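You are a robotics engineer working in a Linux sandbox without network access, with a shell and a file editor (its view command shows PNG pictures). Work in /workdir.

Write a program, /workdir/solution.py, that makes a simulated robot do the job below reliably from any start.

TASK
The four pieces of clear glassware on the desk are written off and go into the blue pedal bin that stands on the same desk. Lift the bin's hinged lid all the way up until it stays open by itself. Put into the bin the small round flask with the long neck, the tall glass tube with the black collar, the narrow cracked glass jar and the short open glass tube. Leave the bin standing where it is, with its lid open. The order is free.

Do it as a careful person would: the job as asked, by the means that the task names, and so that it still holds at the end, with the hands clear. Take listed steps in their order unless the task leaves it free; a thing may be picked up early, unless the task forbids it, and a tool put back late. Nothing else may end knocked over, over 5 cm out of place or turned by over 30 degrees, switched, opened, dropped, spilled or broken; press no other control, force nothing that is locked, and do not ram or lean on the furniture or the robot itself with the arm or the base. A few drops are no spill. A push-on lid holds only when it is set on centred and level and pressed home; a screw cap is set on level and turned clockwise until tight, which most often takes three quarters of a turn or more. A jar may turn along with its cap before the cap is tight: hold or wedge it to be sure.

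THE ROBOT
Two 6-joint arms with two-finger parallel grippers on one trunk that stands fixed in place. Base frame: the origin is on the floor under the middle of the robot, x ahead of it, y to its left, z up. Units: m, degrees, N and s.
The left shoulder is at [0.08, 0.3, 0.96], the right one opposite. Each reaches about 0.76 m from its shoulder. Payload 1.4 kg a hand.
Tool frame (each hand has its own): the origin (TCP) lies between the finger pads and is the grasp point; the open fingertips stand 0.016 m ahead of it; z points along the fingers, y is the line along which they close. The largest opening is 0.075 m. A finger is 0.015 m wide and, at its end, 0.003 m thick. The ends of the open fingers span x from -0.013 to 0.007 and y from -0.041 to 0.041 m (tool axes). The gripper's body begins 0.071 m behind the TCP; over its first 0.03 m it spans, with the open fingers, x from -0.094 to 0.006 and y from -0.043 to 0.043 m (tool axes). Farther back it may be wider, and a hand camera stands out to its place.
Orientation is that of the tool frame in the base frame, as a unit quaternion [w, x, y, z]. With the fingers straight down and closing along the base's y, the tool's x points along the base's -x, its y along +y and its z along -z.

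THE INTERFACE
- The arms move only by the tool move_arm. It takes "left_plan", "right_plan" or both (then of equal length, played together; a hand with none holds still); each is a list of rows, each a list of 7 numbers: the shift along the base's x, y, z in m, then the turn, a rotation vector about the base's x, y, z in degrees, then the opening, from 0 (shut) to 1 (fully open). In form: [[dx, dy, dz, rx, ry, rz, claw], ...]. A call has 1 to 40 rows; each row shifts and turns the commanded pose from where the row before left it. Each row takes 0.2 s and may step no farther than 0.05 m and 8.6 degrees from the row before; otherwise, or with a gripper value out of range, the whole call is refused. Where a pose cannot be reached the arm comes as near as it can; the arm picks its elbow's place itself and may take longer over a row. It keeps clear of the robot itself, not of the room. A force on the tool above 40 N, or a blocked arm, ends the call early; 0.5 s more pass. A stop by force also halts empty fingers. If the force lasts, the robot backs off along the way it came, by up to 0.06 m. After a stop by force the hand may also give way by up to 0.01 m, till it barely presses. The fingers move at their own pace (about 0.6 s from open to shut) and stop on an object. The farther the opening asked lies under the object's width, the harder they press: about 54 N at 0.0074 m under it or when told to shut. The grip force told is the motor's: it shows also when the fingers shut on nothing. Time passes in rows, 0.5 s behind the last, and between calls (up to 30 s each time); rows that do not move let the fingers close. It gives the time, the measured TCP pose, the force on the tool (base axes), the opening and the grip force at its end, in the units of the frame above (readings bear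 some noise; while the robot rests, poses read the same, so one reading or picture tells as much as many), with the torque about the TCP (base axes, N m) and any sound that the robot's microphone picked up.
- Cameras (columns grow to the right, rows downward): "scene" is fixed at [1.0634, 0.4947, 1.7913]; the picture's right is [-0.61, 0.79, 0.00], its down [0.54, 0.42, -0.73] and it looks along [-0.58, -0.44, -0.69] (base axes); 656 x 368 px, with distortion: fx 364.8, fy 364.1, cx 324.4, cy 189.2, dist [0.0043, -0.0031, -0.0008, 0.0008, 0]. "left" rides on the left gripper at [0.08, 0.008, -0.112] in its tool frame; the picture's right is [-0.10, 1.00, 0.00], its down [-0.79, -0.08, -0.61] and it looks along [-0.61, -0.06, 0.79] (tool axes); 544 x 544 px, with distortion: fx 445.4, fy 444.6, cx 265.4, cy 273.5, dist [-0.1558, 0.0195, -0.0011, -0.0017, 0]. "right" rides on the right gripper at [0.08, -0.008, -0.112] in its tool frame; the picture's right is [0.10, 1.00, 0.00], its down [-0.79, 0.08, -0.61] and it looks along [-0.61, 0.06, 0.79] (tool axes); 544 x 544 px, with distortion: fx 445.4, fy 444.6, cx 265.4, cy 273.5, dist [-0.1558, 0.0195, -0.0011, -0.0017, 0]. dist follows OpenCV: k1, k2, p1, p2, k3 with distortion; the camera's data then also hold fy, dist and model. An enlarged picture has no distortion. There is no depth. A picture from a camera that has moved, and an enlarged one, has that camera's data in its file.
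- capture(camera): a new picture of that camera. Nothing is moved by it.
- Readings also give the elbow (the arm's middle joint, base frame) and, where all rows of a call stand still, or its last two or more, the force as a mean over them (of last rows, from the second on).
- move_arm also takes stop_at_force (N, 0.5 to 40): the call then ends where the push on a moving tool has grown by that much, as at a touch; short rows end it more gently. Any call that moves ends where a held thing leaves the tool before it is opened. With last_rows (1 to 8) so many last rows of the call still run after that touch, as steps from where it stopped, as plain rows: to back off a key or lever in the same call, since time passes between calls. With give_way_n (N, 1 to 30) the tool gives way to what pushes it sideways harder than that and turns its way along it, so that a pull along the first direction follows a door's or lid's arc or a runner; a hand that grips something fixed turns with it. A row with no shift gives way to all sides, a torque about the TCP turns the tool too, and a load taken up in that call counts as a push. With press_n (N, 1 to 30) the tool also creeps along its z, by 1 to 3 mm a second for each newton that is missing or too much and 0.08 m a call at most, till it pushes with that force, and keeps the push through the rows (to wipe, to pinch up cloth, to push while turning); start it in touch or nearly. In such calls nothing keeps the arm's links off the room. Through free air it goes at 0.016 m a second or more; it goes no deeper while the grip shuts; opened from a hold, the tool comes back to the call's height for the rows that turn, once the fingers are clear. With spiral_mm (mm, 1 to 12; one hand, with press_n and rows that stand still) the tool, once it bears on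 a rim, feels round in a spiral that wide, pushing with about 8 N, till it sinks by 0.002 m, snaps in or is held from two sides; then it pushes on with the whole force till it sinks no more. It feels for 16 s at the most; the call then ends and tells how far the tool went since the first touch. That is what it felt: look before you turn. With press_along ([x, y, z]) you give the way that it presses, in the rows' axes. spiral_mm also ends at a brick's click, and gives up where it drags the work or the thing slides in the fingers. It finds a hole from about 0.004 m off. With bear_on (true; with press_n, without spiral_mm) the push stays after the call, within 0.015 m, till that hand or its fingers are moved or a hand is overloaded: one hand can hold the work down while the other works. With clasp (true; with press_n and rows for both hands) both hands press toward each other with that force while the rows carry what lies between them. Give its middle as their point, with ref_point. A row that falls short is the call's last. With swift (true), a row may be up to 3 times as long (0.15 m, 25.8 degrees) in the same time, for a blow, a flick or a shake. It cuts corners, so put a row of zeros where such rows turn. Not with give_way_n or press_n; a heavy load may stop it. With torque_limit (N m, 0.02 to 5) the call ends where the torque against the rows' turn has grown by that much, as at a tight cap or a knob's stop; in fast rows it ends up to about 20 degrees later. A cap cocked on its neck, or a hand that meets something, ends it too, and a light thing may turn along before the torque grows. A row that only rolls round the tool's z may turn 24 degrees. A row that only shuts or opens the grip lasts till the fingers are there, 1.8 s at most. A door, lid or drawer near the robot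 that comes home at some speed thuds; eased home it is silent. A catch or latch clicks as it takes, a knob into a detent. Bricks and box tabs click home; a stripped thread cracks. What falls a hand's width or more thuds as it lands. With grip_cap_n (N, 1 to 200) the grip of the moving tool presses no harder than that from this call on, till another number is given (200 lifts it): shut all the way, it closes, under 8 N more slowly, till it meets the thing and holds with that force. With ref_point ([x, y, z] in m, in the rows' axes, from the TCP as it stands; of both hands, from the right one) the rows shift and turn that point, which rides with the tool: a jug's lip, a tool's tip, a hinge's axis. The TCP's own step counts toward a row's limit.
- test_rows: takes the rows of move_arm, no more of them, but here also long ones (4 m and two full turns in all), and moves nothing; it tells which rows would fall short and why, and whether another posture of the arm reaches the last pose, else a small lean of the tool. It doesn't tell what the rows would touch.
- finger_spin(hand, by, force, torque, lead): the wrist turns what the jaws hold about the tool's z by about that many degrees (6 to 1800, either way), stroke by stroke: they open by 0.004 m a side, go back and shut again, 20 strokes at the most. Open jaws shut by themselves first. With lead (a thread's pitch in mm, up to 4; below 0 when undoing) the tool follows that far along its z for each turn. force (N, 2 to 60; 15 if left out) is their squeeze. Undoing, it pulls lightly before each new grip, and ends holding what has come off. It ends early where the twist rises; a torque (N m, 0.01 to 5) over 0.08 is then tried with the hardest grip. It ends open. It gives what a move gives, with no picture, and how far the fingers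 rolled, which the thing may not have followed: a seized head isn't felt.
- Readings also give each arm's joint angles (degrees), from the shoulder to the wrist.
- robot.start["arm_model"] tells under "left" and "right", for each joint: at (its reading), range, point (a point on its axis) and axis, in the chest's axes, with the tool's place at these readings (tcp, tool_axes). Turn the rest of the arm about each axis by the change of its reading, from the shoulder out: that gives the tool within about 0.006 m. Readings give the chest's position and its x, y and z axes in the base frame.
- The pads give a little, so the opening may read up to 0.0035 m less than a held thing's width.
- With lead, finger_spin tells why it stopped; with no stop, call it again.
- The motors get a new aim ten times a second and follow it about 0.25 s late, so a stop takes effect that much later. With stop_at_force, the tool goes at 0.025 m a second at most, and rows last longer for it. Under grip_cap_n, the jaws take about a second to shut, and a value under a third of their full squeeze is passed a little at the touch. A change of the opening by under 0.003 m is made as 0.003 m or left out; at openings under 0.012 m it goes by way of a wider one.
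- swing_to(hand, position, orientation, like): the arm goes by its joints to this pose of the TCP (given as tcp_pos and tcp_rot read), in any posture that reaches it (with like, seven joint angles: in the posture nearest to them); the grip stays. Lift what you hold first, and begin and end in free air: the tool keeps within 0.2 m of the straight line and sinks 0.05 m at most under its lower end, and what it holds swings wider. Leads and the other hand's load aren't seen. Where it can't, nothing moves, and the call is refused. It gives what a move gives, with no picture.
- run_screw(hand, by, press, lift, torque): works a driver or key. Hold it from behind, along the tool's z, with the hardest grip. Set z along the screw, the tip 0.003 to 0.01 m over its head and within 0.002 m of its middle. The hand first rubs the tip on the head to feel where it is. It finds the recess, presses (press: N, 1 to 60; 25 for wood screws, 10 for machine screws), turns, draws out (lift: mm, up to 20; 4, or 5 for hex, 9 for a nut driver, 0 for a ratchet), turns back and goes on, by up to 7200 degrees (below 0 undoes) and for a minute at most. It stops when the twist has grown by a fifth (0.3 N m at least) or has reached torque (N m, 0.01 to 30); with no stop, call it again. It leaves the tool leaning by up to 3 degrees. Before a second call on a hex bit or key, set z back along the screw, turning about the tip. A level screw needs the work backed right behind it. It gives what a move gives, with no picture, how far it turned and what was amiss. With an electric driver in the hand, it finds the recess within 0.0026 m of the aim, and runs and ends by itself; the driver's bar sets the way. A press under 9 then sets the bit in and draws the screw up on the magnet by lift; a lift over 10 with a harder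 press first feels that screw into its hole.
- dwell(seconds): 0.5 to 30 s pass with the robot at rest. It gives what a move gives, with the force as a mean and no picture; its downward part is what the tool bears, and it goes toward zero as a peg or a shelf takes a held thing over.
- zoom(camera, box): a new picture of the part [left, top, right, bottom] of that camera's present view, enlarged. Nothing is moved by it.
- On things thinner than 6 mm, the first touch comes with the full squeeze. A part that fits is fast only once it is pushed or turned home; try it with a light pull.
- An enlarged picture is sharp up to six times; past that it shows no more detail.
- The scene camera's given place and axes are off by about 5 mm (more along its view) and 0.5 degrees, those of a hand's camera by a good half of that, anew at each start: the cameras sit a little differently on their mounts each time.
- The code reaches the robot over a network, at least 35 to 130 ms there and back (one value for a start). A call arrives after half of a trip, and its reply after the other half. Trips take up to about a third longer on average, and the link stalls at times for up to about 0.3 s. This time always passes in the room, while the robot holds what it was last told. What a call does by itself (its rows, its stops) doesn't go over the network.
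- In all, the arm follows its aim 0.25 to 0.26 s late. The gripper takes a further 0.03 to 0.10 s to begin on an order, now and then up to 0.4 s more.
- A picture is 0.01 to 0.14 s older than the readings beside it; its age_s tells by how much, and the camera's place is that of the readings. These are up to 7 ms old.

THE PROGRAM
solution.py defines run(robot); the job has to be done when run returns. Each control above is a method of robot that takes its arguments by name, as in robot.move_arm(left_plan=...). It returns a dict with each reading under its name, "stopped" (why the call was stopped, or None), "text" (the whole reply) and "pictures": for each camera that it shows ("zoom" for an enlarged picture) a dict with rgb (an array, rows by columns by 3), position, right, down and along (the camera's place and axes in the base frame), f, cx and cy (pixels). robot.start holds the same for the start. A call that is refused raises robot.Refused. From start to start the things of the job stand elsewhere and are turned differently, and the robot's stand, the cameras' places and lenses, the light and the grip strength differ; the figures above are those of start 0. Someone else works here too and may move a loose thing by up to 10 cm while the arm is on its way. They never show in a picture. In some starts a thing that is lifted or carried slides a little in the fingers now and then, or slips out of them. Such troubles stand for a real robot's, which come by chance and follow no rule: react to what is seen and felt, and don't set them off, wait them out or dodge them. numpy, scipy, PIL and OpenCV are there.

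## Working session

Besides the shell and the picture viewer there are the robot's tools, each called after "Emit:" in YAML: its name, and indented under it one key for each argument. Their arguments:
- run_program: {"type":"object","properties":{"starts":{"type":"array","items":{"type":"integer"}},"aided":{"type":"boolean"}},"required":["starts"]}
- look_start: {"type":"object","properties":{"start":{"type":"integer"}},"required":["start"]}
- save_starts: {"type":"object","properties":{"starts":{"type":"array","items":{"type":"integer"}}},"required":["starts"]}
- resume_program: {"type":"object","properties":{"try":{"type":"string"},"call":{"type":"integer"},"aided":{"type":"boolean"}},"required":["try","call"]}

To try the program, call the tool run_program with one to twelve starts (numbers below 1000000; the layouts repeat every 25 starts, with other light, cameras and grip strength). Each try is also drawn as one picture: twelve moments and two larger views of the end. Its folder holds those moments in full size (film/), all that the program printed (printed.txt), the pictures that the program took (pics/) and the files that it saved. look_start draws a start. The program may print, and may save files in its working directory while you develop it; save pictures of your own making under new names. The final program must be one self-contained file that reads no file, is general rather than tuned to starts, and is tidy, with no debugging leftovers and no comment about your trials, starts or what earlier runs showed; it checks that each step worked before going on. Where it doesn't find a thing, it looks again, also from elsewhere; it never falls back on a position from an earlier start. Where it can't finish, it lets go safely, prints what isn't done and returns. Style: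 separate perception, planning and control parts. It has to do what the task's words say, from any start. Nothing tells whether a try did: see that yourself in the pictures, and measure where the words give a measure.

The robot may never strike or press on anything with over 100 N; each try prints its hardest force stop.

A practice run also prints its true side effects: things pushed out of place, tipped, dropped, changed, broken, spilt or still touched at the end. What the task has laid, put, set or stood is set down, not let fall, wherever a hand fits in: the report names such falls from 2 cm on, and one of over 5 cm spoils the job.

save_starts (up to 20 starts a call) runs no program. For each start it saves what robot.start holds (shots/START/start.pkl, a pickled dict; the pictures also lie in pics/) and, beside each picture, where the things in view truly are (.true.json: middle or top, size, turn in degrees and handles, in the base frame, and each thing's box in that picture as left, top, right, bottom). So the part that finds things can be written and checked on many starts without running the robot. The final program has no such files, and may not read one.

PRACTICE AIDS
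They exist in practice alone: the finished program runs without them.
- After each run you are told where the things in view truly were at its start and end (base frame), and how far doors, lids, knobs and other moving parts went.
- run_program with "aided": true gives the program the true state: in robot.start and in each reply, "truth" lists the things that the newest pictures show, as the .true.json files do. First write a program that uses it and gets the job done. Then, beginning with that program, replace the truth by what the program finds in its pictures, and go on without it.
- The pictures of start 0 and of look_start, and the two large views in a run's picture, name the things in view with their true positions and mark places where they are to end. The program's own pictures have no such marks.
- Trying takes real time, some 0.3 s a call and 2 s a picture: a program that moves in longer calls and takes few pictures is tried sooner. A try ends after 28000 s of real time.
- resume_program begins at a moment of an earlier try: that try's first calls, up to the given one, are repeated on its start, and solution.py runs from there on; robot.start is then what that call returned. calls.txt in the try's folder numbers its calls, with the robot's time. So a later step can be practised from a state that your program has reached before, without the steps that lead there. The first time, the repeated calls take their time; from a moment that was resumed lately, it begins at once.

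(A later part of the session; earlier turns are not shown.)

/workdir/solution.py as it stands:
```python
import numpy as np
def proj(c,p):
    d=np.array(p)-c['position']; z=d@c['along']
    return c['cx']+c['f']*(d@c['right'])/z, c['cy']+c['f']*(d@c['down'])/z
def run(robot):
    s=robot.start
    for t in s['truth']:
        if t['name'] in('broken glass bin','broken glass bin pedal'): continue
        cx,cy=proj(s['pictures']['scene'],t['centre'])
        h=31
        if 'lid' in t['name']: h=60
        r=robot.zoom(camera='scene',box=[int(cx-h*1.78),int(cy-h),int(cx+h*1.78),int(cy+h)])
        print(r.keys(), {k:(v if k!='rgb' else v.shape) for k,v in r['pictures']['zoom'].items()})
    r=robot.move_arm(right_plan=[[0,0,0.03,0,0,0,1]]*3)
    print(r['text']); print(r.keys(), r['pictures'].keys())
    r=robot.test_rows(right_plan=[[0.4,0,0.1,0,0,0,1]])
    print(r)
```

```bash
cd /workdir; ls runs/005_start3 runs/005_start3/pics; head -c 1500 runs/005_start3/printed.txt; cat runs/005_start3/calls.txt; cat > mont.py <<'E'
import sys,cv2,numpy as np
def mont(out,files,cols=3,w=None):
    ims=[cv2.imread(f) if isinstance(f,str) else f for f in files]
    if w: ims=[cv2.resize(i,(w,int(i.shape[0]*w/i.shape[1])),interpolation=cv2.INTER_AREA if w<i.shape[1] else cv2.INTER_CUBIC) for i in ims]
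    H=max(i.shape[0] for i in ims);W=max(i.shape[1] for i in ims)
    rows=(len(ims)+cols-1)//cols
    o=np.zeros((rows*H,cols*W,3),np.uint8)
    for k,i in enumerate(ims):
        r,c=divmod(k,cols);o[r*H:r*H+i.shape[0],c*W:c*W+i.shape[1]]=i
        if isinstance(files[k],str): cv2.putText(o,files[k].split('/')[-1][:-4],(c*W+4,r*H+14),0,0.45,(0,255,255),1)
    cv2.imwrite(out,o)
if __name__=='__main__':
    mont(sys.argv[1],sys.argv[4:],int(sys.argv[2]),int(sys.argv[3]) or None)
E
python3 mont.py tmp/a.png 2 0 runs/005_start3/pics/*zoom*.png
```

```text
runs/005_start3:
calls.txt
film
film.png
pics
printed.txt
solution.py

runs/005_start3/pics:
000_left.json
000_left.png
000_right.json
000_right.png
000_scene.json
000_scene.png
001_zoom.json
001_zoom.png
002_zoom.json
002_zoom.png
003_zoom.json
003_zoom.png
004_zoom.json
004_zoom.png
005_zoom.json
005_zoom.png
dict_keys(['stopped', 'text', '3.07 times; it has an f, cx and cy of its own', 'truth', 'pictures']) {'position': array([ 1.2398, -0.0888,  1.7916]), 'right': array([0.1088, 0.9941, 0.    ]), 'down': array([ 0.6523, -0.0714, -0.7546]), 'along': array([-0.7501,  0.0821, -0.6562]), 'f': 1200.3, 'cx': 307.9, 'cy': 64.1, 'age_s': 0.13, 'rgb': (373, 656, 3)}
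dict_keys(['stopped', 'text', '5.96 times; it has an f, cx and cy of its own', 'truth', 'pictures']) {'position': array([ 1.2398, -0.0888,  1.7916]), 'right': array([0.1088, 0.9941, 0.    ]), 'down': array([ 0.6523, -0.0714, -0.7546]), 'along': array([-0.7501,  0.0821, -0.6562]), 'f': 2335.2, 'cx': -86.8, 'cy': -284.4, 'age_s': 0.126, 'rgb': (373, 656, 3)}
dict_keys(['stopped', 'text', '5.96 times; it has an f, cx and cy of its own', 'truth', 'pictures']) {'position': array([ 1.2398, -0.0888,  1.7916]), 'right': array([0.1088, 0.9941, 0.    ]), 'down': array([ 0.6523, -0.0714, -0.7546]), 'along': array([-0.7501,  0.0821, -0.6562]), 'f': 2333.5, 'cx': 712.2, 'cy': -338.1, 'age_s': 0.108, 'rgb': (373, 656, 3)}
dict_keys(['stopped', 'text', '5.92 times; it has an f, cx and cy of its own', 'truth', 'pictures']) {'position': array([ 1.2398, -0.0888,  1.7916]), 'right': array([0.1088, 0.9941, 0.    ]), 'down': array([ 0.6523, -0.0714, -0.7546]), 'along': array([-0.7501,  0.0821, -0.6562]), 'f': 2319.6, 'cx': -424.0, 'cy': -690.5, 'age_s': 0.118, 'rgb': (373, 656, 3)}
dict_keys(['stopped', 'text', '5.96 times; it has an f, cx and cy 1 0.1 s zoom
2 0.2 s zoom
3 0.4 s zoom
4 0.5 s zoom
5 0.6 s zoom
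6 1.9 s move_arm
7 1.9 s test_rows
```

View /workdir/tmp/a.png

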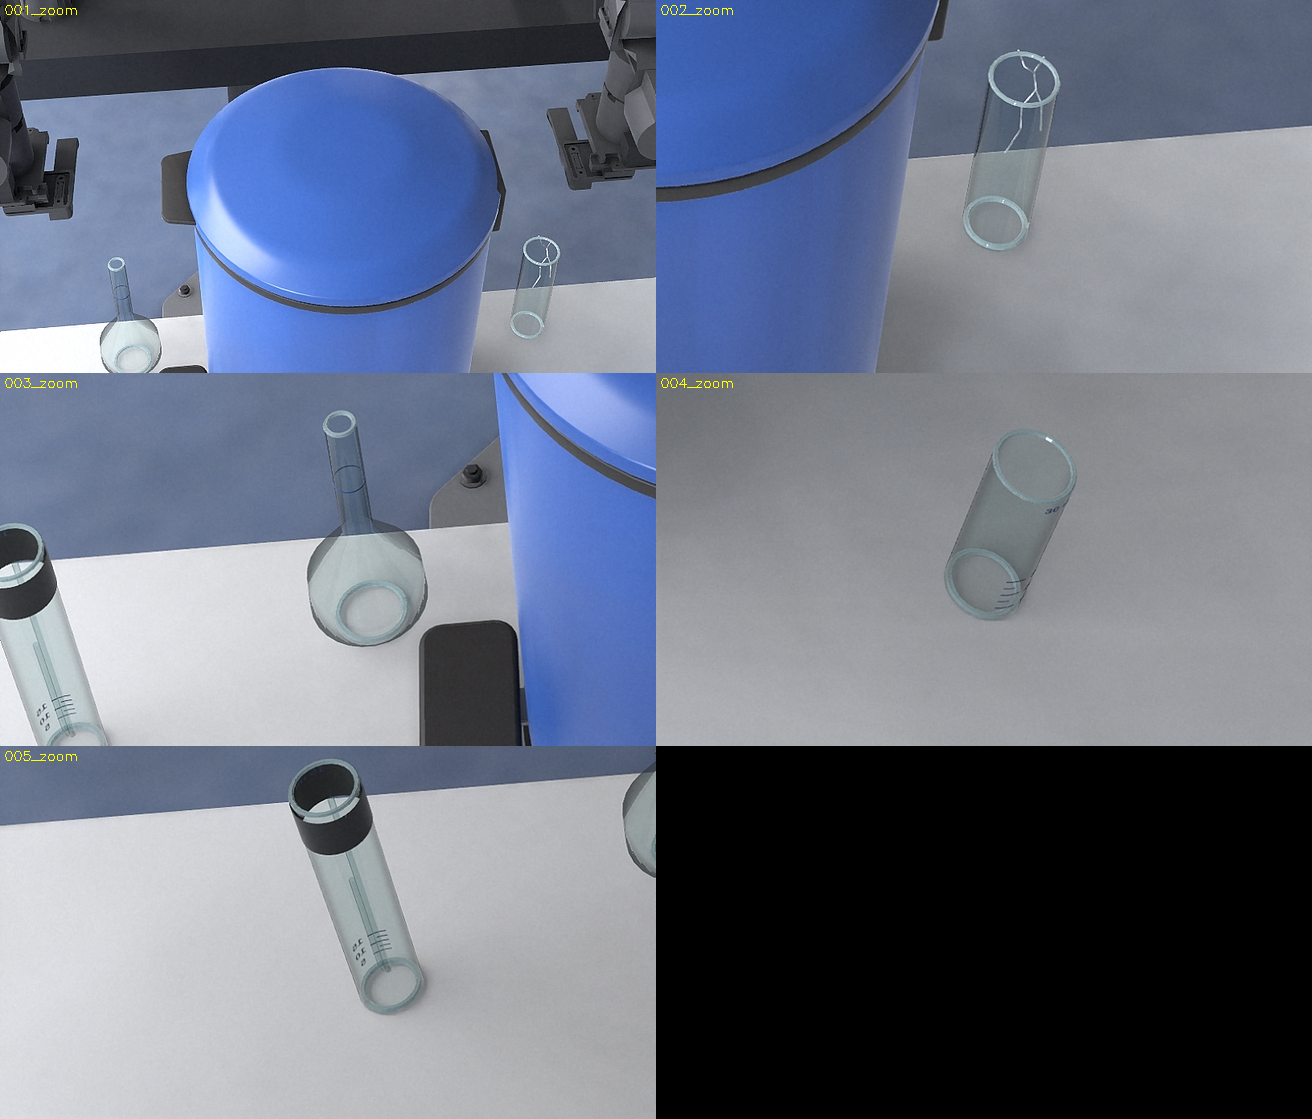

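```bash
mkdir -p /workdir/dev; cd /workdir; cat > dev/base.py <<'E'
import numpy as np, cv2, pickle
from scipy.spatial.transform import Rotation as Rot
def unit(v):
    v=np.asarray(v,float); return v/np.linalg.norm(v,axis=-1,keepdims=True)
def q2R(q): return Rot.from_quat([q[1],q[2],q[3],q[0]]).as_matrix()
def toolR(yaw,pitch,roll=0):
    """yaw: azimuth of fingers; pitch: below level; roll about the fingers."""
    return (Rot.from_euler('z',yaw,degrees=True)*Rot.from_euler('y',90+pitch,degrees=True)*Rot.from_euler('z',roll,degrees=True)).as_matrix()
L1,L2,L3,L4,OFF,BEND=0.264,0.2523,0.074,0.1663,0.044,np.radians(13.8)
LO=np.array([-148,-88,2,-88,-88,-118.]);HI=np.array([148,118,175,88,88,118.])
def basep(h): return np.array([0.06,0.3 if h=='left' else -0.3,0.96])
def fk(h,q):
    q=np.radians(q); b=basep(h)
    A=Rot.from_euler('z',q[0]).as_matrix(); e=lambda a:A@np.array([np.sin(a),0,np.cos(a)])
    S=b+A@[0.02,0,0];E=S+L1*e(q[1]);P=E+L2*e(q[1]+q[2]-BEND);W=P+L3*e(q[1]+q[2]+q[3])
    R=A@Rot.from_euler('y',q[1]+q[2]+q[3]).as_matrix()@Rot.from_euler('x',q[4]).as_matrix()@Rot.from_euler('z',q[5]).as_matrix()
    return W+R@[OFF,0,L4],R
def ik(h,p,R):
    b=basep(h);W=p-R@[OFF,0,L4]-b
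    q1=np.arctan2(W[1],W[0]);A=Rot.from_euler('z',q1).as_matrix();M=A.T@R
    a,q5,q6=Rot.from_matrix(M).as_euler('YXZ')
    r=np.hypot(W[0],W[1])-0.02-L3*np.sin(a);z=W[2]-L3*np.cos(a)
    c=(r*r+z*z-L1*L1-L2*L2)/(2*L1*L2)
    if c>1: return None
    g=np.arccos(max(c,-1));q2=np.arctan2(r,z)-np.arctan2(L2*np.sin(g),L1+L2*np.cos(g));q3=g+BEND
    q4=(a-q2-q3+np.pi)%(2*np.pi)-np.pi
    q=np.degrees([q1,q2,q3,q4,q5,q6])
    return q if np.all(q>=LO) and np.all(q<=HI) else None
def readq(h,r):
    j=r[h+'_joint angles']
    return np.array([j[0]*(-1 if h=='left' else 1),j[1],j[3],j[4],(j[5]-90)*(-1 if h=='left' else 1),j[6]*(-1 if h=='left' else 1)])
class Arm:
    def __init__(s,robot,h):
        s.robot=robot;s.h=h;s.r=robot.start;s.p,s.R=s.meas();s.claw=s.r[h+'_opening']/0.075 if s.r[h+'_opening']<0.074 else 1
    def meas(s): return np.array(s.r[s.h+'_tcp_pos']),q2R(s.r[s.h+'_tcp_rot'])
    def path(s,poses,claw=None,step=0.03,ang=7,tail=0,**kw):
        if claw is not None: s.claw=claw
        rows=[];p0,R0=s.p,s.R
        for p,R in poses:
            d=np.array(p)-p0;w=Rot.from_matrix(R@R0.T).as_rotvec(degrees=True)
            n=int(max(1,np.ceil(np.linalg.norm(d)/step),np.ceil(np.linalg.norm(w)/ang)))
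            rows+=[[*(d/n),*(w/n),s.claw]]*n;p0,R0=np.array(p),R
        rows+=[[0]*6+[s.claw]]*tail
        rows=[[float(x) for x in r] for r in rows]
        s.p,s.R=p0,R0
        for i in range(0,len(rows),40):
            s.r=s.robot.move_arm(**{s.h+'_plan':rows[i:i+40]},**kw)
            if s.r['stopped']: print('STOPPED',s.r['stopped']); s.p,s.R=s.meas(); break
        return s.r
    def go(s,p,R=None,**kw): return s.path([(p,s.R if R is None else R)],**kw)
    def goq(s,q,**kw):
        q0=ik(s.h,s.p,s.R)
        if q0 is None: q0=readq(s.h,s.r)
        n=int(np.ceil(np.abs(q-q0).max()/5))+1
        return s.path([fk(s.h,q0+(q-q0)*t) for t in np.linspace(0,1,n+1)[1:]],step=0.048,ang=8.4,**kw)
    def rep(s,tag=''):
        p,R=s.meas()
        print(tag,'cmd',s.p.round(4),'err',((p-s.p)*1000).round(1),'rot',Rot.from_matrix(R@s.R.T).as_rotvec(degrees=True).round(1),'F',s.r[s.h+'_force'],'op',s.r[s.h+'_opening'],s.r[s.h+'_grasp_force'],'q',readq(s.h,s.r).round(1))
def proj(c,p):
    d=np.array(p)-c['position']; z=d@c['along']
    return c['cx']+c['f']*(d@c['right'])/z, c['cy']+c['f']*(d@c['down'])/z
def zoom_at(robot,p,half,cam=None,name='scene'):
    c=cam or robot.start['pictures']['scene']
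    cx,cy=proj(c,p);h=half*c['f']/((np.array(p)-c['position'])@c['along'])
    return robot.zoom(camera=name,box=[max(0,int(cx-h*1.78)),max(0,int(cy-h)),min(656,int(cx+h*1.78)),min(368,int(cy+h))])
def T(r,n): return [t for t in r['truth'] if t['name']==n][0]
E
cat > dev/t.py <<'E'
import sys; sys.path.insert(0,'/workdir/dev')
from base import *
d=pickle.load(open('/workdir/shots/0/start.pkl','rb'))
for h in('left','right'):
    q=readq(h,d);p,R=fk(h,q);print(p-d[h+'_tcp_pos'],Rot.from_matrix(R.T@q2R(d[h+'_tcp_rot'])).as_rotvec(degrees=True),ik(h,p,R)-q)
    m=d['arm_model'][h]
    dq=np.array([20,15,0,-30,-20,35,50.]);P=np.array(m['tcp']);R=np.array(m['tool_axes']).T
    for j in range(6,-1,-1):
        G=Rot.from_rotvec(np.array(m['axis'][j])*np.radians(dq[j])).as_matrix();P=G@(P-m['point'][j])+m['point'][j];R=G@R
    q=readq(h,{h+'_joint angles':np.array(m['at'])+dq});p,R2=fk(h,q);print(p-P-[0,0,.96],Rot.from_matrix(R.T@R2).as_rotvec(degrees=True))
print(toolR(0,90).round(2))
E
python3 dev/t.py
```

```text
[-2.90126187e-05  2.19491060e-04  2.39311272e-04] [ 0.04376863 -0.00026179  0.07295323] [-6.27276009e-15 -7.10542736e-15  1.42108547e-14 -7.10542736e-15
  9.60342916e-15 -1.24622535e-14]
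[ 3.31915247e-05 -8.82341991e-06  2.07500712e-04] [-0.00353663 -0.00154439 -0.0028855 ]
[ 2.29857024e-04  4.93347940e-05 -2.33958009e-04] [0.04357016 0.02948261 0.05674931] [ 4.16333634e-15  0.00000000e+00  1.42108547e-14 -7.10542736e-14
 -3.10862447e-15  1.24622535e-14]
[ 4.75080421e-05 -6.16562065e-05  1.10841002e-04] [ 0.00640618  0.00442826 -0.00637899]
[[-1.  0.  0.]
 [ 0.  1.  0.]
 [-0.  0. -1.]]
```

```bash
cd /workdir; cat > dev/e1.py <<'E'
def run(robot):
    a=Arm(robot,'right')
    b=np.array(T(robot.start,'broken glass bin')['centre']);H=np.array(T(robot.start,'broken glass bin lid')['pivot'])
    a.go(a.p+[-0.03,0,0.08],claw=0);a.rep('up')
    a.path([],tail=2);a.rep('still')
    a.path([],tail=2);a.rep('still')
    R=toolR(10,0)
    p=np.array([b[0]-0.01,b[1]-0.19,1.055])
    q=ik('right',p+[-0.08,-0.03,0],R);print(q)
    a.goq(q);a.rep('pre')
    a.go(p,R);a.rep('pre2')
    robot.capture(camera='right');zoom_at(robot,p+[-0.08,0,0],0.17)
    a.go([b[0]-0.01,b[1]-0.142,1.055]);a.rep('under')
    robot.capture(camera='right');zoom_at(robot,p,0.12)
    for phi in (2,8,16,30,45,60,70,80,88):
        rad=np.interp(phi,[8,30,60],[0.267,0.24,0.20]);x=b[0]+np.interp(phi,[8,30,60,90],[-0.01,-0.03,-0.065,-0.075])
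        f=np.radians(phi)
        p=np.array([x,H[1]-rad*np.cos(f),H[2]+rad*np.sin(f)])
        R=toolR(np.interp(phi,[0,90],[10,25]),np.interp(phi,[0,90],[0,-20]))
        print(ik('right',p,R))
        a.go(p,R,step=0.012);a.rep(f'phi{phi}')
        r=zoom_at(robot,H+[0,-0.1,0.1],0.2);print('   lid',T(r,'broken glass bin lid')['now'],T(r,'broken glass bin')['centre'])
    a.go(a.p+[-0.03,-0.08,0]);r=zoom_at(robot,H+[0,-0.1,0.1],0.2);print('   lid',T(r,'broken glass bin lid')['now'])
E
cat dev/base.py dev/e1.py > solution.py
cat > show.sh <<'E'
d=$(ls -d /workdir/runs/* | tail -1); echo $d; cat $d/printed.txt
E
```

```text
(no output)
```

Emit:
run_program:
  starts: [3]
  aided: true

```text
start 3: the program ran to its end; ended at 27 s after 30 calls; force stops 0; side effects: none; picture: runs/006_start3/film.png
truly, at the start (base frame, m): broken glass bin lid middle [0.59, -0.001, 1.093], turned to -0.0 degrees (shut 0.0, open 94.0); cracked jar middle [0.5, 0.214, 0.792], turned -137.0 degrees; broken glass bin middle [0.59, 0.0, 0.902], turned 0.0 degrees; volumetric flask middle [0.503, -0.203, 0.81], turned 109.0 degrees; corrosion tube middle [0.74, 0.316, 0.785], turned 114.0 degrees; viscometer tube middle [0.571, -0.352, 0.815], turned -51.0 degrees; broken glass bin pedal middle [0.59, -0.15, 0.769], turned to -0.0 degrees (shut 0.0, open 6.0)
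truly, at the end (base frame, m): broken glass bin lid middle [0.59, 0.139, 1.205], turned to 89.2 degrees (shut 0.0, open 94.0); cracked jar middle [0.5, 0.214, 0.792], turned -137.0 degrees; broken glass bin middle [0.587, 0.001, 0.902], turned -1.0 degrees; volumetric flask middle [0.503, -0.203, 0.81], turned 109.0 degrees; corrosion tube middle [0.74, 0.316, 0.785], turned 114.0 degrees; viscometer tube middle [0.571, -0.352, 0.815], turned -51.0 degrees
truly, parts that move: broken glass bin lid turns from 0 (shut) to 94 (open) degrees: -0 at the start, -0 to 89.2 on the way, 89.2 at the end; broken glass bin pedal turns from 0 (shut) to 6 (open) degrees: -0 at the start, -0 to -0 on the way, -0 at the end
.7, -0.5] op 0.0 39.3 q [ 19.4  12.9 118.3 -41.3   9.9   0. ]
[ 1.98114721e+01  1.05677483e+01  1.13906914e+02 -3.49252575e+01
  9.47785101e+00 -7.41993919e-02]
phi2 cmd [ 0.58   -0.1418  1.0883] err [  0.3  -5.7 -20. ] rot [-0.9  2.6 -1.1] F [0.9, -1.1, -5.3] op 0.0 39.4 q [ 1.940e+01  1.150e+01  1.149e+02 -3.410e+01  1.010e+01 -1.000e-01]
   lid 0.3 [0.59, 0.0, 0.902]
[ 19.74457783   8.93690707 110.53108383 -31.26508641   8.40716658
  -0.26283187]
phi8 cmd [ 0.58   -0.1394  1.1162] err [  0.5  -7.  -24.3] rot [-1.2  3.5 -1.5] F [3.9, 0.0, -2.5] op 0.0 39.3 q [ 19.4   9.9 111.4 -29.3   9.5  -0.2]
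   lid 5.3 [0.59, 0.0, 0.902]
[ 22.01913951   7.19536878 106.43620116 -27.23489977   9.33430946
  -0.58519251]
phi16 cmd [ 0.5727 -0.1222  1.1499] err [  5.6 -16.3 -18.6] rot [-1.3  2.4 -3.5] F [-3.9, -3.9, -4.8] op 0.0 39.6 q [ 21.    8.1 107.2 -26.4  11.7  -1. ]
   lid 14.1 [0.59, 0.0, 0.902]
[ 27.28748097   6.9326677   98.56239358 -22.31657159  12.20311332
  -1.44845971]
phi30 cmd [ 0.56   -0.0828  1.199 ] err [  9.2 -25.3   0.7] rot [-0.  -0.4 -5.4] F [4.4, -3.4, 0.3] op 0.0 39.1 q [ 25.6   7.1  98.6 -23.1  15.8  -2.2]
   lid 30.4 [0.589, 0.001, 0.902]
[ 34.33319612   9.08716726  91.32169764 -20.84689198  16.57002282
  -3.00739916]
phi45 cmd [ 0.5425 -0.0306  1.2346] err [  1.6 -13.7   5.9] rot [ 0.7 -0.5 -2.5] F [-3.4, -4.0, -1.7] op 0.0 38.7 q [ 33.6   8.3  91.5 -21.1  18.4  -3.1]
   lid 46.9 [0.587, 0.001, 0.902]
[ 41.26115692  13.25197192  85.66893957 -23.18953235  20.6614308
  -5.12760671]
phi60 cmd [0.525  0.025  1.2522] err [ 1.4 -7.1 -2.7] rot [-0.2  0.7 -1.4] F [-5.4, -7.7, -4.9] op 0.0 39.6 q [ 40.9  12.8  86.1 -22.5  21.7  -5.1]
   lid 61.7 [0.587, 0.001, 0.902]
[ 44.16005056  17.53559585  79.05784175 -23.3604693   21.62703933
  -6.3364192 ]
phi70 cmd [0.5217 0.0566 1.2669] err [ 1.3 -6.2 -2.7] rot [-0.3  0.7 -0.7] F [-3.1, -3.5, -2.5] op 0.0 39.1 q [ 43.7  17.   79.7 -22.6  22.1  -6.1]
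   lid 71.2 [0.587, 0.001, 0.902]
[ 46.9896402   22.62095204  72.29933486 -24.21300793  22.46313278
  -7.61816197]
phi80 cmd [0.5183 0.0903 1.276 ] err [ 1.3 -4.1 -2.9] rot [-0.1  0.4 -0.6] F [-5.7, -7.0, -5.0] op 0.0 39.3 q [ 46.7  22.2  73.1 -24.1  22.8  -7.5]
   lid 81.2 [0.587, 0.001, 0.902]
[ 49.12363268  27.19960967  66.7947392  -25.31127133  22.96249561
  -8.65610281]
phi88 cmd [0.5157 0.118  1.2789] err [ 0.  -4.2 -0.5] rot [-0.1  0.6 -0.2] F [-6.1, -9.5, -4.8] op 0.0 39.0 q [ 48.9  26.4  67.5 -24.6  23.1  -8.3]
   lid 89.2 [0.587, 0.001, 0.902]
   lid 89.2
```

```bash
cd /workdir; sh show.sh; d=$(ls -d runs/* | tail -1); python3 mont.py tmp/a.png 3 0 $d/pics/*zoom*.png; python3 mont.py tmp/b.png 2 0 $d/pics/00[1-9]*right*.png
```

```text
/workdir/runs/006_start3
up cmd [ 0.3665 -0.2989  0.964 ] err [-0.4 -0.2 -5. ] rot [-0.   0.8 -0. ] F [-0.7, 0.5, -2.9] op 0.0 39.8 q [ 0.2 18.1 88.5 74.3  0.1 -0.3]
still cmd [ 0.3665 -0.2989  0.964 ] err [-0.3  0.2 -5. ] rot [-0.   0.8  0.1] F [0.8, -0.4, -2.6] op 0.0 39.4 q [ 0.3 18.1 88.5 74.3  0.1 -0.3]
still cmd [ 0.3665 -0.2989  0.964 ] err [-0.3  0.2 -5. ] rot [-0.   0.8  0.1] F [0.9, -0.4, -0.9] op 0.0 39.0 q [ 0.3 18.1 88.5 74.3  0.1 -0.3]
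[ 10.4853117   -7.27702318 140.22151414 -42.94449097   0.4853117
   0.        ]
pre cmd [ 0.5   -0.22   1.055] err [ 2.1 -0.3 -2.7] rot [-0.2  0.7 -0.1] F [5.5, 1.0, 0.9] op 0.0 39.3 q [ 1.040e+01 -6.700e+00  1.395e+02 -4.210e+01  5.000e-01 -1.000e-01]
pre2 cmd [ 0.58  -0.19   1.055] err [-1.6 -1.7  2.2] rot [-0.   0.   0.2] F [-6.9, -2.0, -0.8] op 0.0 39.1 q [ 1.250e+01  1.020e+01  1.217e+02 -4.190e+01  2.300e+00 -1.000e-01]
under cmd [ 0.58  -0.142  1.055] err [-0.4 -5.2  2.8] rot [ 0.  -0.1 -0.4] F [-5.6, -2.7, -0.5] op 0.0 39.3 q [ 19.4  12.9 118.3 -41.3   9.9   0. ]
[ 1.98114721e+01  1.05677483e+01  1.13906914e+02 -3.49252575e+01
  9.47785101e+00 -7.41993919e-02]
phi2 cmd [ 0.58   -0.1418  1.0883] err [  0.3  -5.7 -20. ] rot [-0.9  2.6 -1.1] F [0.9, -1.1, -5.3] op 0.0 39.4 q [ 1.940e+01  1.150e+01  1.149e+02 -3.410e+01  1.010e+01 -1.000e-01]
   lid 0.3 [0.59, 0.0, 0.902]
[ 19.74457783   8.93690707 110.53108383 -31.26508641   8.40716658
  -0.26283187]
phi8 cmd [ 0.58   -0.1394  1.1162] err [  0.5  -7.  -24.3] rot [-1.2  3.5 -1.5] F [3.9, 0.0, -2.5] op 0.0 39.3 q [ 19.4   9.9 111.4 -29.3   9.5  -0.2]
   lid 5.3 [0.59, 0.0, 0.902]
[ 22.01913951   7.19536878 106.43620116 -27.23489977   9.33430946
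  -0.58519251]
phi16 cmd [ 0.5727 -0.1222  1.1499] err [  5.6 -16.3 -18.6] rot [-1.3  2.4 -3.5] F [-3.9, -3.9, -4.8] op 0.0 39.6 q [ 21.    8.1 107.2 -26.4  11.7  -1. ]
   lid 14.1 [0.59, 0.0, 0.902]
[ 27.28748097   6.9326677   98.56239358 -22.31657159  12.20311332
  -1.44845971]
phi30 cmd [ 0.56   -0.0828  1.199 ] err [  9.2 -25.3   0.7] rot [-0.  -0.4 -5.4] F [4.4, -3.4, 0.3] op 0.0 39.1 q [ 25.6   7.1  98.6 -23.1  15.8  -2.2]
   lid 30.4 [0.589, 0.001, 0.902]
[ 34.33319612   9.08716726  91.32169764 -20.84689198  16.57002282
  -3.00739916]
phi45 cmd [ 0.5425 -0.0306  1.2346] err [  1.6 -13.7   5.9] rot [ 0.7 -0.5 -2.5] F [-3.4, -4.0, -1.7] op 0.0 38.7 q [ 33.6   8.3  91.5 -21.1  18.4  -3.1]
   lid 46.9 [0.587, 0.001, 0.902]
[ 41.26115692  13.25197192  85.66893957 -23.18953235  20.6614308
  -5.12760671]
phi60 cmd [0.525  0.025  1.2522] err [ 1.4 -7.1 -2.7] rot [-0.2  0.7 -1.4] F [-5.4, -7.7, -4.9] op 0.0 39.6 q [ 40.9  12.8  86.1 -22.5  21.7  -5.1]
   lid 61.7 [0.587, 0.001, 0.902]
[ 44.16005056  17.53559585  79.05784175 -23.3604693   21.62703933
  -6.3364192 ]
phi70 cmd [0.5217 0.0566 1.2669] err [ 1.3 -6.2 -2.7] rot [-0.3  0.7 -0.7] F [-3.1, -3.5, -2.5] op 0.0 39.1 q [ 43.7  17.   79.7 -22.6  22.1  -6.1]
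   lid 71.2 [0.587, 0.001, 0.902]
[ 46.9896402   22.62095204  72.29933486 -24.21300793  22.46313278
  -7.61816197]
phi80 cmd [0.5183 0.0903 1.276 ] err [ 1.3 -4.1 -2.9] rot [-0.1  0.4 -0.6] F [-5.7, -7.0, -5.0] op 0.0 39.3 q [ 46.7  22.2  73.1 -24.1  22.8  -7.5]
   lid 81.2 [0.587, 0.001, 0.902]
[ 49.12363268  27.19960967  66.7947392  -25.31127133  22.96249561
  -8.65610281]
phi88 cmd [0.5157 0.118  1.2789] err [ 0.  -4.2 -0.5] rot [-0.1  0.6 -0.2] F [-6.1, -9.5, -4.8] op 0.0 39.0 q [ 48.9  26.4  67.5 -24.6  23.1  -8.3]
   lid 89.2 [0.587, 0.001, 0.902]
   lid 89.2
```

View /workdir/tmp/a.png

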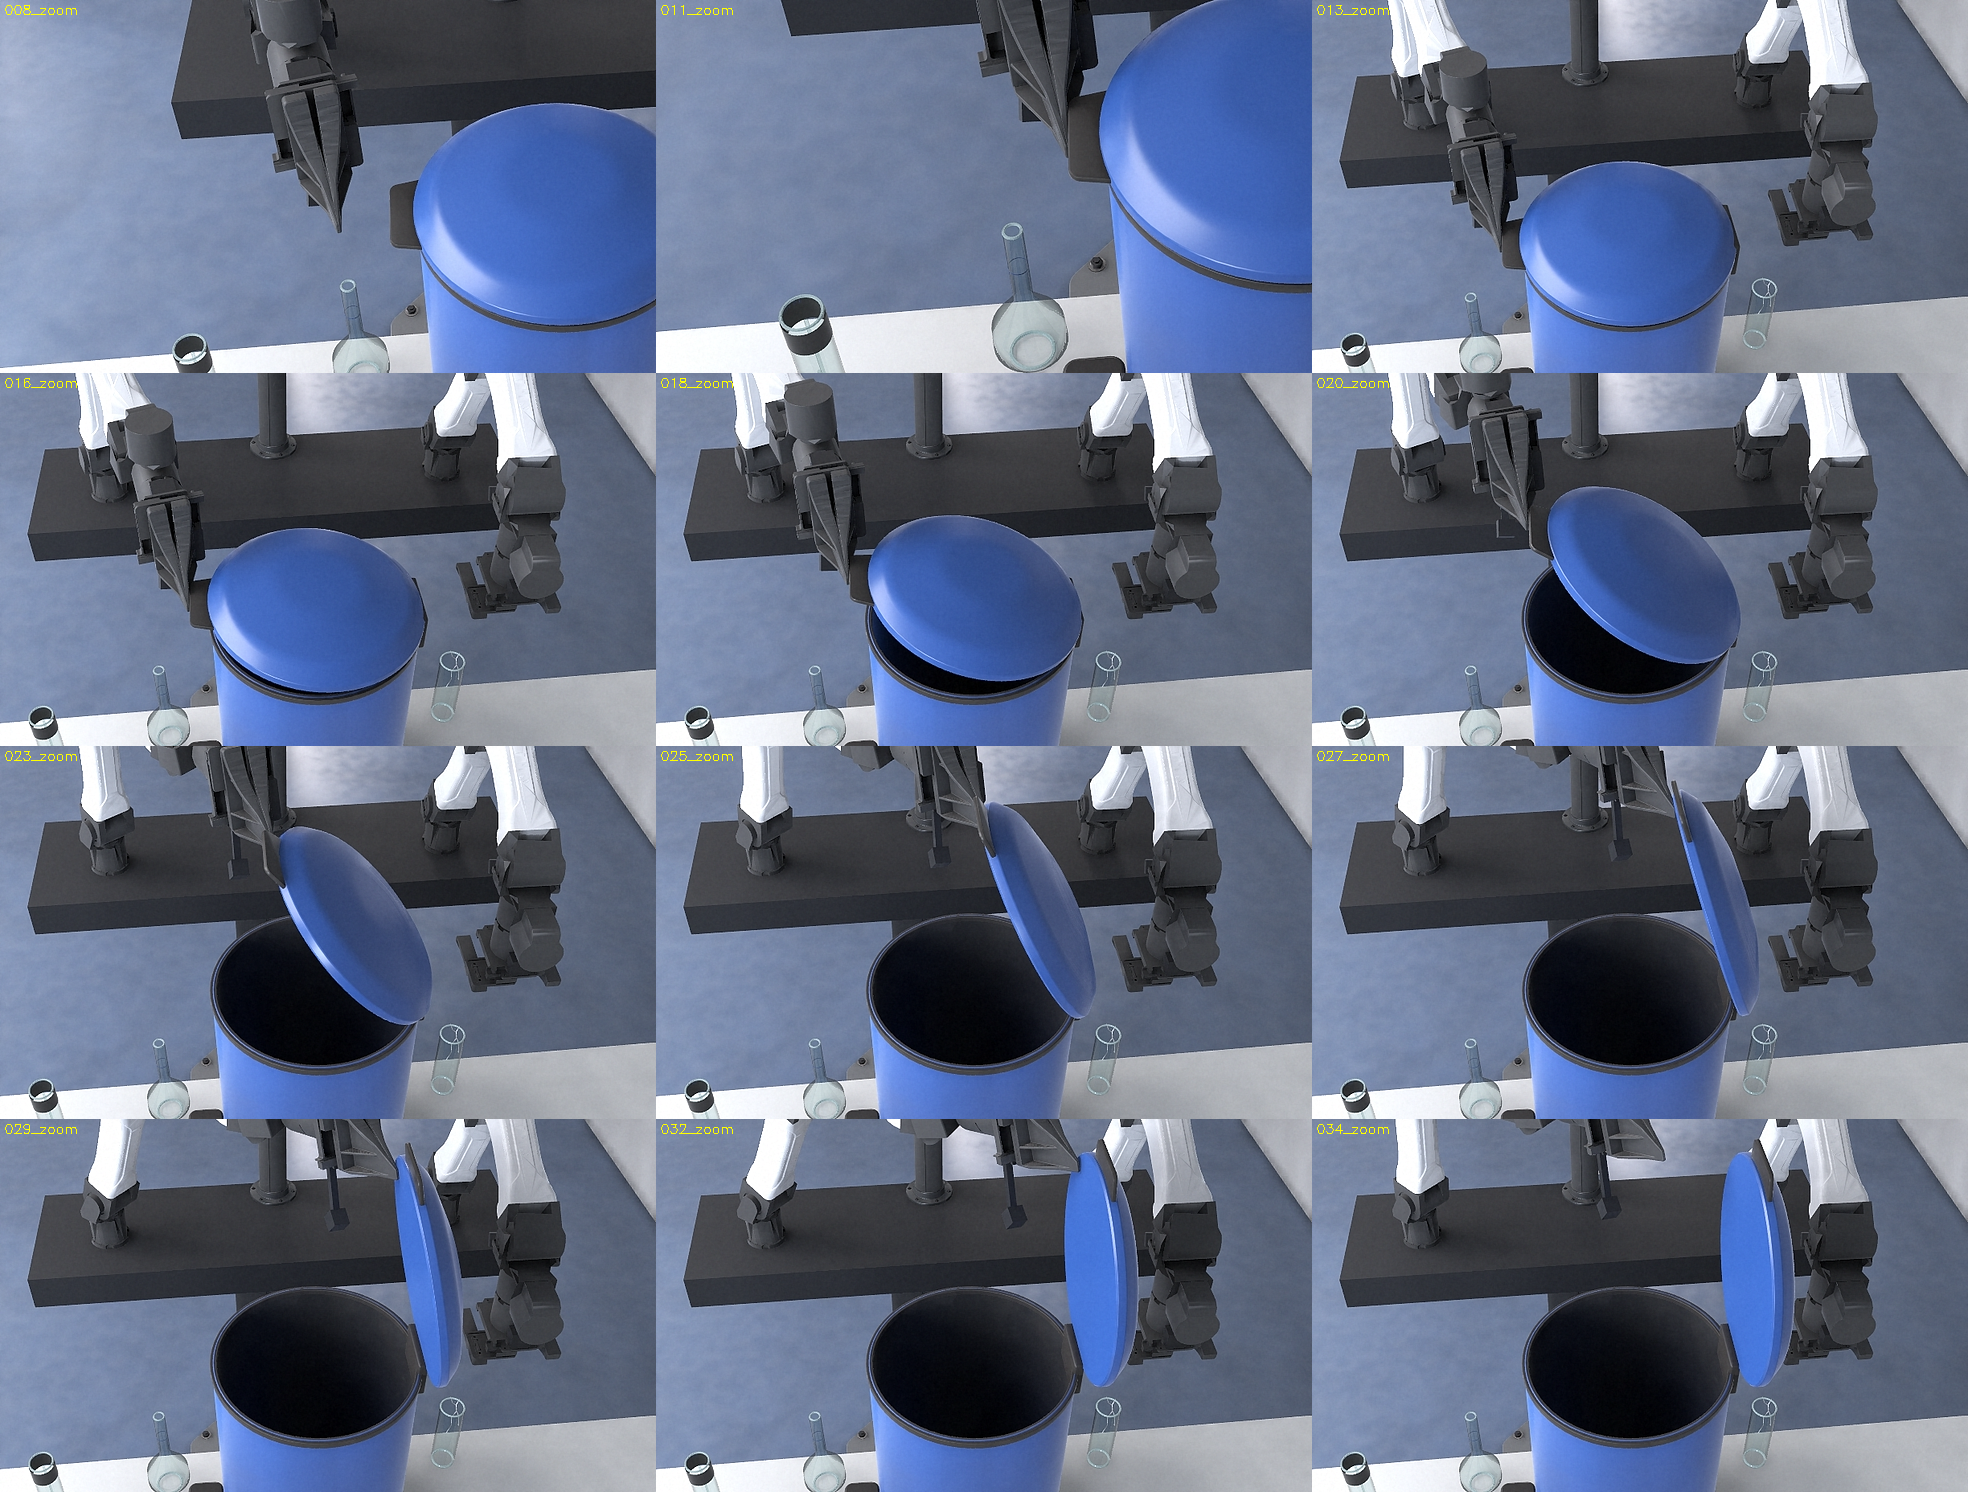

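```bash
cd /workdir; cat > dev/e2.py <<'E'
def run(robot):
    a=Arm(robot,'right')
    b=np.array([0.587,0.001,0])
    a.go(a.p+[-0.05,-0.15,0],claw=1)
    g=np.array([0.571,-0.352,0.88]);R=toolR(-5,40)
    a.goq(ik('right',g-0.12*R[:,2]+[0,0,0.05],R));a.rep('pre');robot.capture(camera='right');zoom_at(robot,g+[-0.1,0,0.1],0.2)
    a.go(g-0.10*R[:,2]);a.rep('pre');robot.capture(camera='right')
    a.go(g-0.05*R[:,2]);a.rep('pre');robot.capture(camera='right')
    a.go(g,step=0.015);a.rep('at');robot.capture(camera='right');zoom_at(robot,g,0.12)
    a.path([],claw=0,tail=6,grip_cap_n=25);a.rep('shut');robot.capture(camera='right')
    a.go(g+[0,0,0.05],step=0.015);a.rep('lift');robot.capture(camera='right');zoom_at(robot,g,0.12)
    p=np.array([0.5,-0.25,1.25]);R=toolR(10,25);print(ik('right',p,R))
    a.go(p,R);a.rep('high')
    p=np.array([0.555,-0.02,1.25]);R=toolR(30,25);print(ik('right',p,R))
    a.go(p,R);a.rep('over');robot.capture(camera='right');zoom_at(robot,b+[0,0,1.15],0.2)
    p=np.array([0.555,-0.02,1.09]);R=toolR(30,45);print(ik('right',p,R))
    a.go(p,R,step=0.015);a.rep('in');robot.capture(camera='right');zoom_at(robot,b+[0,0,1.15],0.2)
    a.path([],claw=1,tail=6);print(a.r['text']);robot.capture(camera='right');zoom_at(robot,b+[0,0,1.15],0.2)
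    p=np.array([0.5,-0.05,1.18]);R=toolR(30,40);print(ik('right',p,R))
    a.go(p,R);a.rep('out');r=robot.capture(camera='right');print(r['truth'])
E
cat dev/base.py dev/e2.py > solution.py
```

```text
(no output)
```

Emit:
resume_program:
  try: "runs/006_start3"
  call: 30
  aided: true

```text
start 3: the program crashed; ended at 32 s after 3 calls; force stops 0; side effects: none; picture: runs/007_start3/film.png
truly, at the start (base frame, m): broken glass bin lid middle [0.59, -0.001, 1.093], turned to -0.0 degrees (shut 0.0, open 94.0); cracked jar middle [0.5, 0.214, 0.792], turned -137.0 degrees; broken glass bin middle [0.59, 0.0, 0.902], turned 0.0 degrees; volumetric flask middle [0.503, -0.203, 0.81], turned 109.0 degrees; corrosion tube middle [0.74, 0.316, 0.785], turned 114.0 degrees; viscometer tube middle [0.571, -0.352, 0.815], turned -51.0 degrees; broken glass bin pedal middle [0.59, -0.15, 0.769], turned to -0.0 degrees (shut 0.0, open 6.0)
truly, at the end (base frame, m): broken glass bin lid middle [0.59, 0.139, 1.205], turned to 89.2 degrees (shut 0.0, open 94.0); cracked jar middle [0.5, 0.214, 0.792], turned -137.0 degrees; broken glass bin middle [0.587, 0.001, 0.902], turned -1.0 degrees; volumetric flask middle [0.503, -0.203, 0.81], turned 109.0 degrees; corrosion tube middle [0.74, 0.316, 0.785], turned 114.0 degrees; viscometer tube middle [0.571, -0.352, 0.815], turned -51.0 degrees; broken glass bin pedal middle [0.583, -0.149, 0.769], turned to -0.0 degrees (shut 0.0, open 6.0)
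truly, parts that move: broken glass bin lid turns from 0 (shut) to 94 (open) degrees: -0 at the start, -0 to 89.2 on the way, 89.2 at the end; broken glass bin pedal turns from 0 (shut) to 6 (open) degrees: -0 at the start, -0 to -0 on the way, -0 at the end
pre cmd [ 0.4794 -0.344   1.0071] err [-2.1 -3.3  5.3] rot [ 0.2 -0.9 -0.3] F [-1.2, 0.3, 0.9] op 0.075 0.1 q [ -6.9  -2.  111.6  19.6  -1.3  -0.8]
Traceback (most recent call last):
  File "solution.py", line 72, in run
    a.goq(ik('right',g-0.12*R[:,2]+[0,0,0.05],R));a.rep('pre');robot.capture(camera='right');zoom_at(robot,g+[-0.1,0,0.1],0.2)
                                                                                             ~~~~~~~^^^^^^^^^^^^^^^^^^^^^^^^^^
  File "solution.py", line 63, in zoom_at
    c=cam or robot.start['pictures']['scene']
             ~~~~~~~~~~~~~~~~~~~~~~~^^^^^^^^^
KeyError: 'scene'
```

```bash
cd /workdir; sed -i "s/    c=cam or robot.start\['pictures'\]\['scene'\]/    if 'scene' not in robot.start['pictures']: robot.start['pictures']['scene']=robot.capture(camera='scene')['pictures']['scene']\n    c=cam or robot.start['pictures']['scene']/" dev/base.py; cat dev/base.py dev/e2.py > solution.py
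```

```text
(no output)
```

Emit:
resume_program:
  try: "runs/006_start3"
  call: 30
  aided: true

```text
start 3: the program ran to its end; ended at 54 s after 29 calls; force stops 0; side effects: none; picture: runs/008_start3/film.png
truly, at the start (base frame, m): broken glass bin lid middle [0.59, -0.001, 1.093], turned to -0.0 degrees (shut 0.0, open 94.0); cracked jar middle [0.5, 0.214, 0.792], turned -137.0 degrees; broken glass bin middle [0.59, 0.0, 0.902], turned 0.0 degrees; volumetric flask middle [0.503, -0.203, 0.81], turned 109.0 degrees; corrosion tube middle [0.74, 0.316, 0.785], turned 114.0 degrees; viscometer tube middle [0.571, -0.352, 0.815], turned -51.0 degrees; broken glass bin pedal middle [0.59, -0.15, 0.769], turned to -0.0 degrees (shut 0.0, open 6.0)
truly, at the end (base frame, m): broken glass bin lid middle [0.59, 0.139, 1.205], turned to 89.2 degrees (shut 0.0, open 94.0); cracked jar middle [0.5, 0.214, 0.792], turned -137.0 degrees; broken glass bin middle [0.587, 0.001, 0.902], turned -1.0 degrees; volumetric flask middle [0.503, -0.203, 0.81], turned 109.0 degrees; corrosion tube middle [0.74, 0.316, 0.785], turned 114.0 degrees; broken glass bin pedal middle [0.583, -0.149, 0.769], turned to -0.0 degrees (shut 0.0, open 6.0)
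truly, parts that move: broken glass bin lid turns from 0 (shut) to 94 (open) degrees: -0 at the start, -0 to 89.2 on the way, 89.2 at the end; broken glass bin pedal turns from 0 (shut) to 6 (open) degrees: -0 at the start, -0 to -0 on the way, -0 at the end
0315 23.8 q [ 4.8  8.2 52.7 55.  -4.5 -1.5]
None
over cmd [ 0.555 -0.02   1.25 ] err [ -27.9 -105.5    6.3] rot [ 0.6 -0.6 -8.8] F [-3.0, -0.6, -1.4] op 0.0315 24.3 q [20.1 31.4 16.1 66.7 -1.1 -0.2]
None
in cmd [ 0.555 -0.02   1.09 ] err [-18.3 -83.5  22.7] rot [ 2.7 -5.7 -6.8] F [-3.0, -0.3, -1.7] op 0.0315 25.4 q [22.2 22.6 59.4 46.8 -0.7 -0.8]
time_s: 52.2
left_tcp_pos: [0.3986, 0.2974, 0.8848]
left_tcp_rot: [0.003, 0.005, 1.0, -0.003]
left_force: [-1.1, 0.4, -0.1]
left_mean force: [-0.1, -0.35, -0.04]
left_torque: [-0.04, 0.03, 0.0]
left_opening: 0.075
left_grasp_force: 0.1
left_joint angles: [0.3, 26.7, 0.0, 93.2, 59.7, 89.7, -0.3]
left_elbow: [0.199, 0.2989, 1.1959]
right_tcp_pos: [0.5295, -0.1196, 1.0981]
right_tcp_rot: [0.394, -0.18, 0.899, 0.056]
right_force: [-0.4, 0.0, 0.9]
right_mean force: [-0.26, 0.62, 0.57]
right_torque: [0.07, -0.09, 0.0]
right_opening: 0.0745
right_grasp_force: 0.1
right_joint angles: [21.8, 22.8, 0.0, 59.9, 50.5, 91.7, -1.7]
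right_elbow: [0.1731, -0.255, 1.203]
right joints allow a turn about the tool's z of: [120.0, -120.0]
chest position: [0.0001, -0.0, 0.9602]
chest axes: [[1.0, 0.0, 0.0], [0.0, 1.0, 0.0], [0.0, 0.0, 1.0]]
heard: thud
None
out cmd [ 0.5  -0.05  1.18] err [ -24.2 -101.6   -4.3] rot [-1.8 -0.4 -8.8] F [3.9, 1.5, 2.2] op 0.0745 0.0 q [19.9 13.7 54.1 62.5  0.2 -2.3]
[{'name': 'broken glass bin lid', 'centre': [0.59, 0.139, 1.205], 'handles': [[0.59, 0.125, 1.341]], 'moves': 'turns', 'axis': [-1.0, 0.03, 0.0], 'pivot': [0.59, 0.126, 1.079], 'now': 89.2, 'shut_open': [0.0, 94.0]}, {'name': 'cracked jar', 'centre': [0.5, 0.214, 0.792], 'size': [0.036, 0.036, 0.125], 'yaw': -137.0, 'tilt': 0, 'foot_top_z': [0.73, 0.855]}, {'name': 'broken glass bin', 'centre': [0.587, 0.001, 0.902], 'size': [0.25, 0.25, 0.345], 'yaw': -1.0, 'tilt': 0, 'foot_top_z': [0.73, 1.075]}, {'name': 'volumetric flask', 'centre': [0.503, -0.203, 0.81], 'size': [0.062, 0.054, 0.16], 'yaw': 109.0, 'tilt': 0, 'foot_top_z': [0.73, 0.89]}, {'name': 'corrosion tube', 'centre': [0.74, 0.316, 0.785], 'size': [0.036, 0.036, 0.11], 'yaw': 114.0, 'tilt': 0, 'foot_top_z': [0.73, 0.84]}, {'name': 'viscometer tube', 'centre': [0.56, 0.052, 0.769], 'size': [0.032, 0.032, 0.17], 'yaw': -62.0, 'tilt': 90, 'foot_top_z': [0.748, 0.791]}, {'name': 'broken glass bin pedal', 'centre': [0.583, -0.149, 0.769], 'handles': [[0.583, -0.152, 0.774]], 'moves': 'turns', 'axis': [1.0, -0.03, 0.0], 'pivot': [0.589, 0.096, 0.766], 'now': -0.0, 'shut_open': [0.0, 6.0]}]
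```

```bash
cd /workdir; sh show.sh | cut -c1-220 | grep -v "^left\|^chest"; d=$(ls -d runs/* | tail -1); python3 mont.py tmp/a.png 3 0 $(ls $d/pics/*zoom*.png | tail -6); python3 mont.py tmp/b.png 5 380 $(ls $d/pics/*right*.png | tail -10)
```

```text
/workdir/runs/008_start3
pre cmd [ 0.4794 -0.344   1.0071] err [-2.4 -3.1  4.1] rot [ 0.1 -0.5 -0.2] F [-3.9, 0.5, -2.2] op 0.075 0.1 q [ -6.9  -1.8 111.5  19.9  -1.3  -0.9]
pre cmd [ 0.4947 -0.3453  0.9443] err [ 0.4 -2.9  8.4] rot [ 0.1 -0.6 -0.1] F [0.4, -0.3, 3.2] op 0.075 0.0 q [ -6.7   4.8 118.4   6.2  -1.3  -0.9]
pre cmd [ 0.5328 -0.3487  0.9121] err [-4.6 -3.5  2.7] rot [ 0.3  0.4 -0.2] F [-5.6, -0.4, 0.0] op 0.075 0.1 q [ -6.7  15.3 114.4   0.6  -1.4  -0.9]
at cmd [ 0.571 -0.352  0.88 ] err [-6.8 -2.7  2.7] rot [ 0.3  0.2 -0. ] F [-8.2, 1.1, 1.5] op 0.075 0.1 q [ -6.6  25.6 108.2  -3.5  -1.4  -0.8]
shut cmd [ 0.571 -0.352  0.88 ] err [-6.  -1.9  3. ] rot [ 0.3  0.1 -0.3] F [-3.6, 0.2, 0.3] op 0.0315 24.8 q [ -6.4  25.7 108.1  -3.5  -1.1  -0.5]
lift cmd [ 0.571 -0.352  0.93 ] err [ -6.5  -1.7 -12.1] rot [ 0.5  1.5 -0.2] F [-1.2, -0.5, -2.7] op 0.0315 24.8 q [ -6.4  22.7 102.7   6.   -1.1  -0.5]
[ 4.99002808  8.24297342 53.11641248 53.72472067 -4.53954061 -2.12174797]
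high cmd [ 0.5  -0.25  1.25] err [-3.6 -1.7 -1.1] rot [ 0.5  0.9 -0.4] F [-4.1, -0.9, -7.7] op 0.0315 23.8 q [ 4.8  8.2 52.7 55.  -4.5 -1.5]
None
over cmd [ 0.555 -0.02   1.25 ] err [ -27.9 -105.5    6.3] rot [ 0.6 -0.6 -8.8] F [-3.0, -0.6, -1.4] op 0.0315 24.3 q [20.1 31.4 16.1 66.7 -1.1 -0.2]
None
in cmd [ 0.555 -0.02   1.09 ] err [-18.3 -83.5  22.7] rot [ 2.7 -5.7 -6.8] F [-3.0, -0.3, -1.7] op 0.0315 25.4 q [22.2 22.6 59.4 46.8 -0.7 -0.8]
time_s: 52.2
right_tcp_pos: [0.5295, -0.1196, 1.0981]
right_tcp_rot: [0.394, -0.18, 0.899, 0.056]
right_force: [-0.4, 0.0, 0.9]
right_mean force: [-0.26, 0.62, 0.57]
right_torque: [0.07, -0.09, 0.0]
right_opening: 0.0745
right_grasp_force: 0.1
right_joint angles: [21.8, 22.8, 0.0, 59.9, 50.5, 91.7, -1.7]
right_elbow: [0.1731, -0.255, 1.203]
right joints allow a turn about the tool's z of: [120.0, -120.0]
heard: thud
None
out cmd [ 0.5  -0.05  1.18] err [ -24.2 -101.6   -4.3] rot [-1.8 -0.4 -8.8] F [3.9, 1.5, 2.2] op 0.0745 0.0 q [19.9 13.7 54.1 62.5  0.2 -2.3]
[{'name': 'broken glass bin lid', 'centre': [0.59, 0.139, 1.205], 'handles': [[0.59, 0.125, 1.341]], 'moves': 'turns', 'axis': [-1.0, 0.03, 0.0], 'pivot': [0.59, 0.126, 1.079], 'now': 89.2, 'shut_open': [0.0, 94.0]}, {'n
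```

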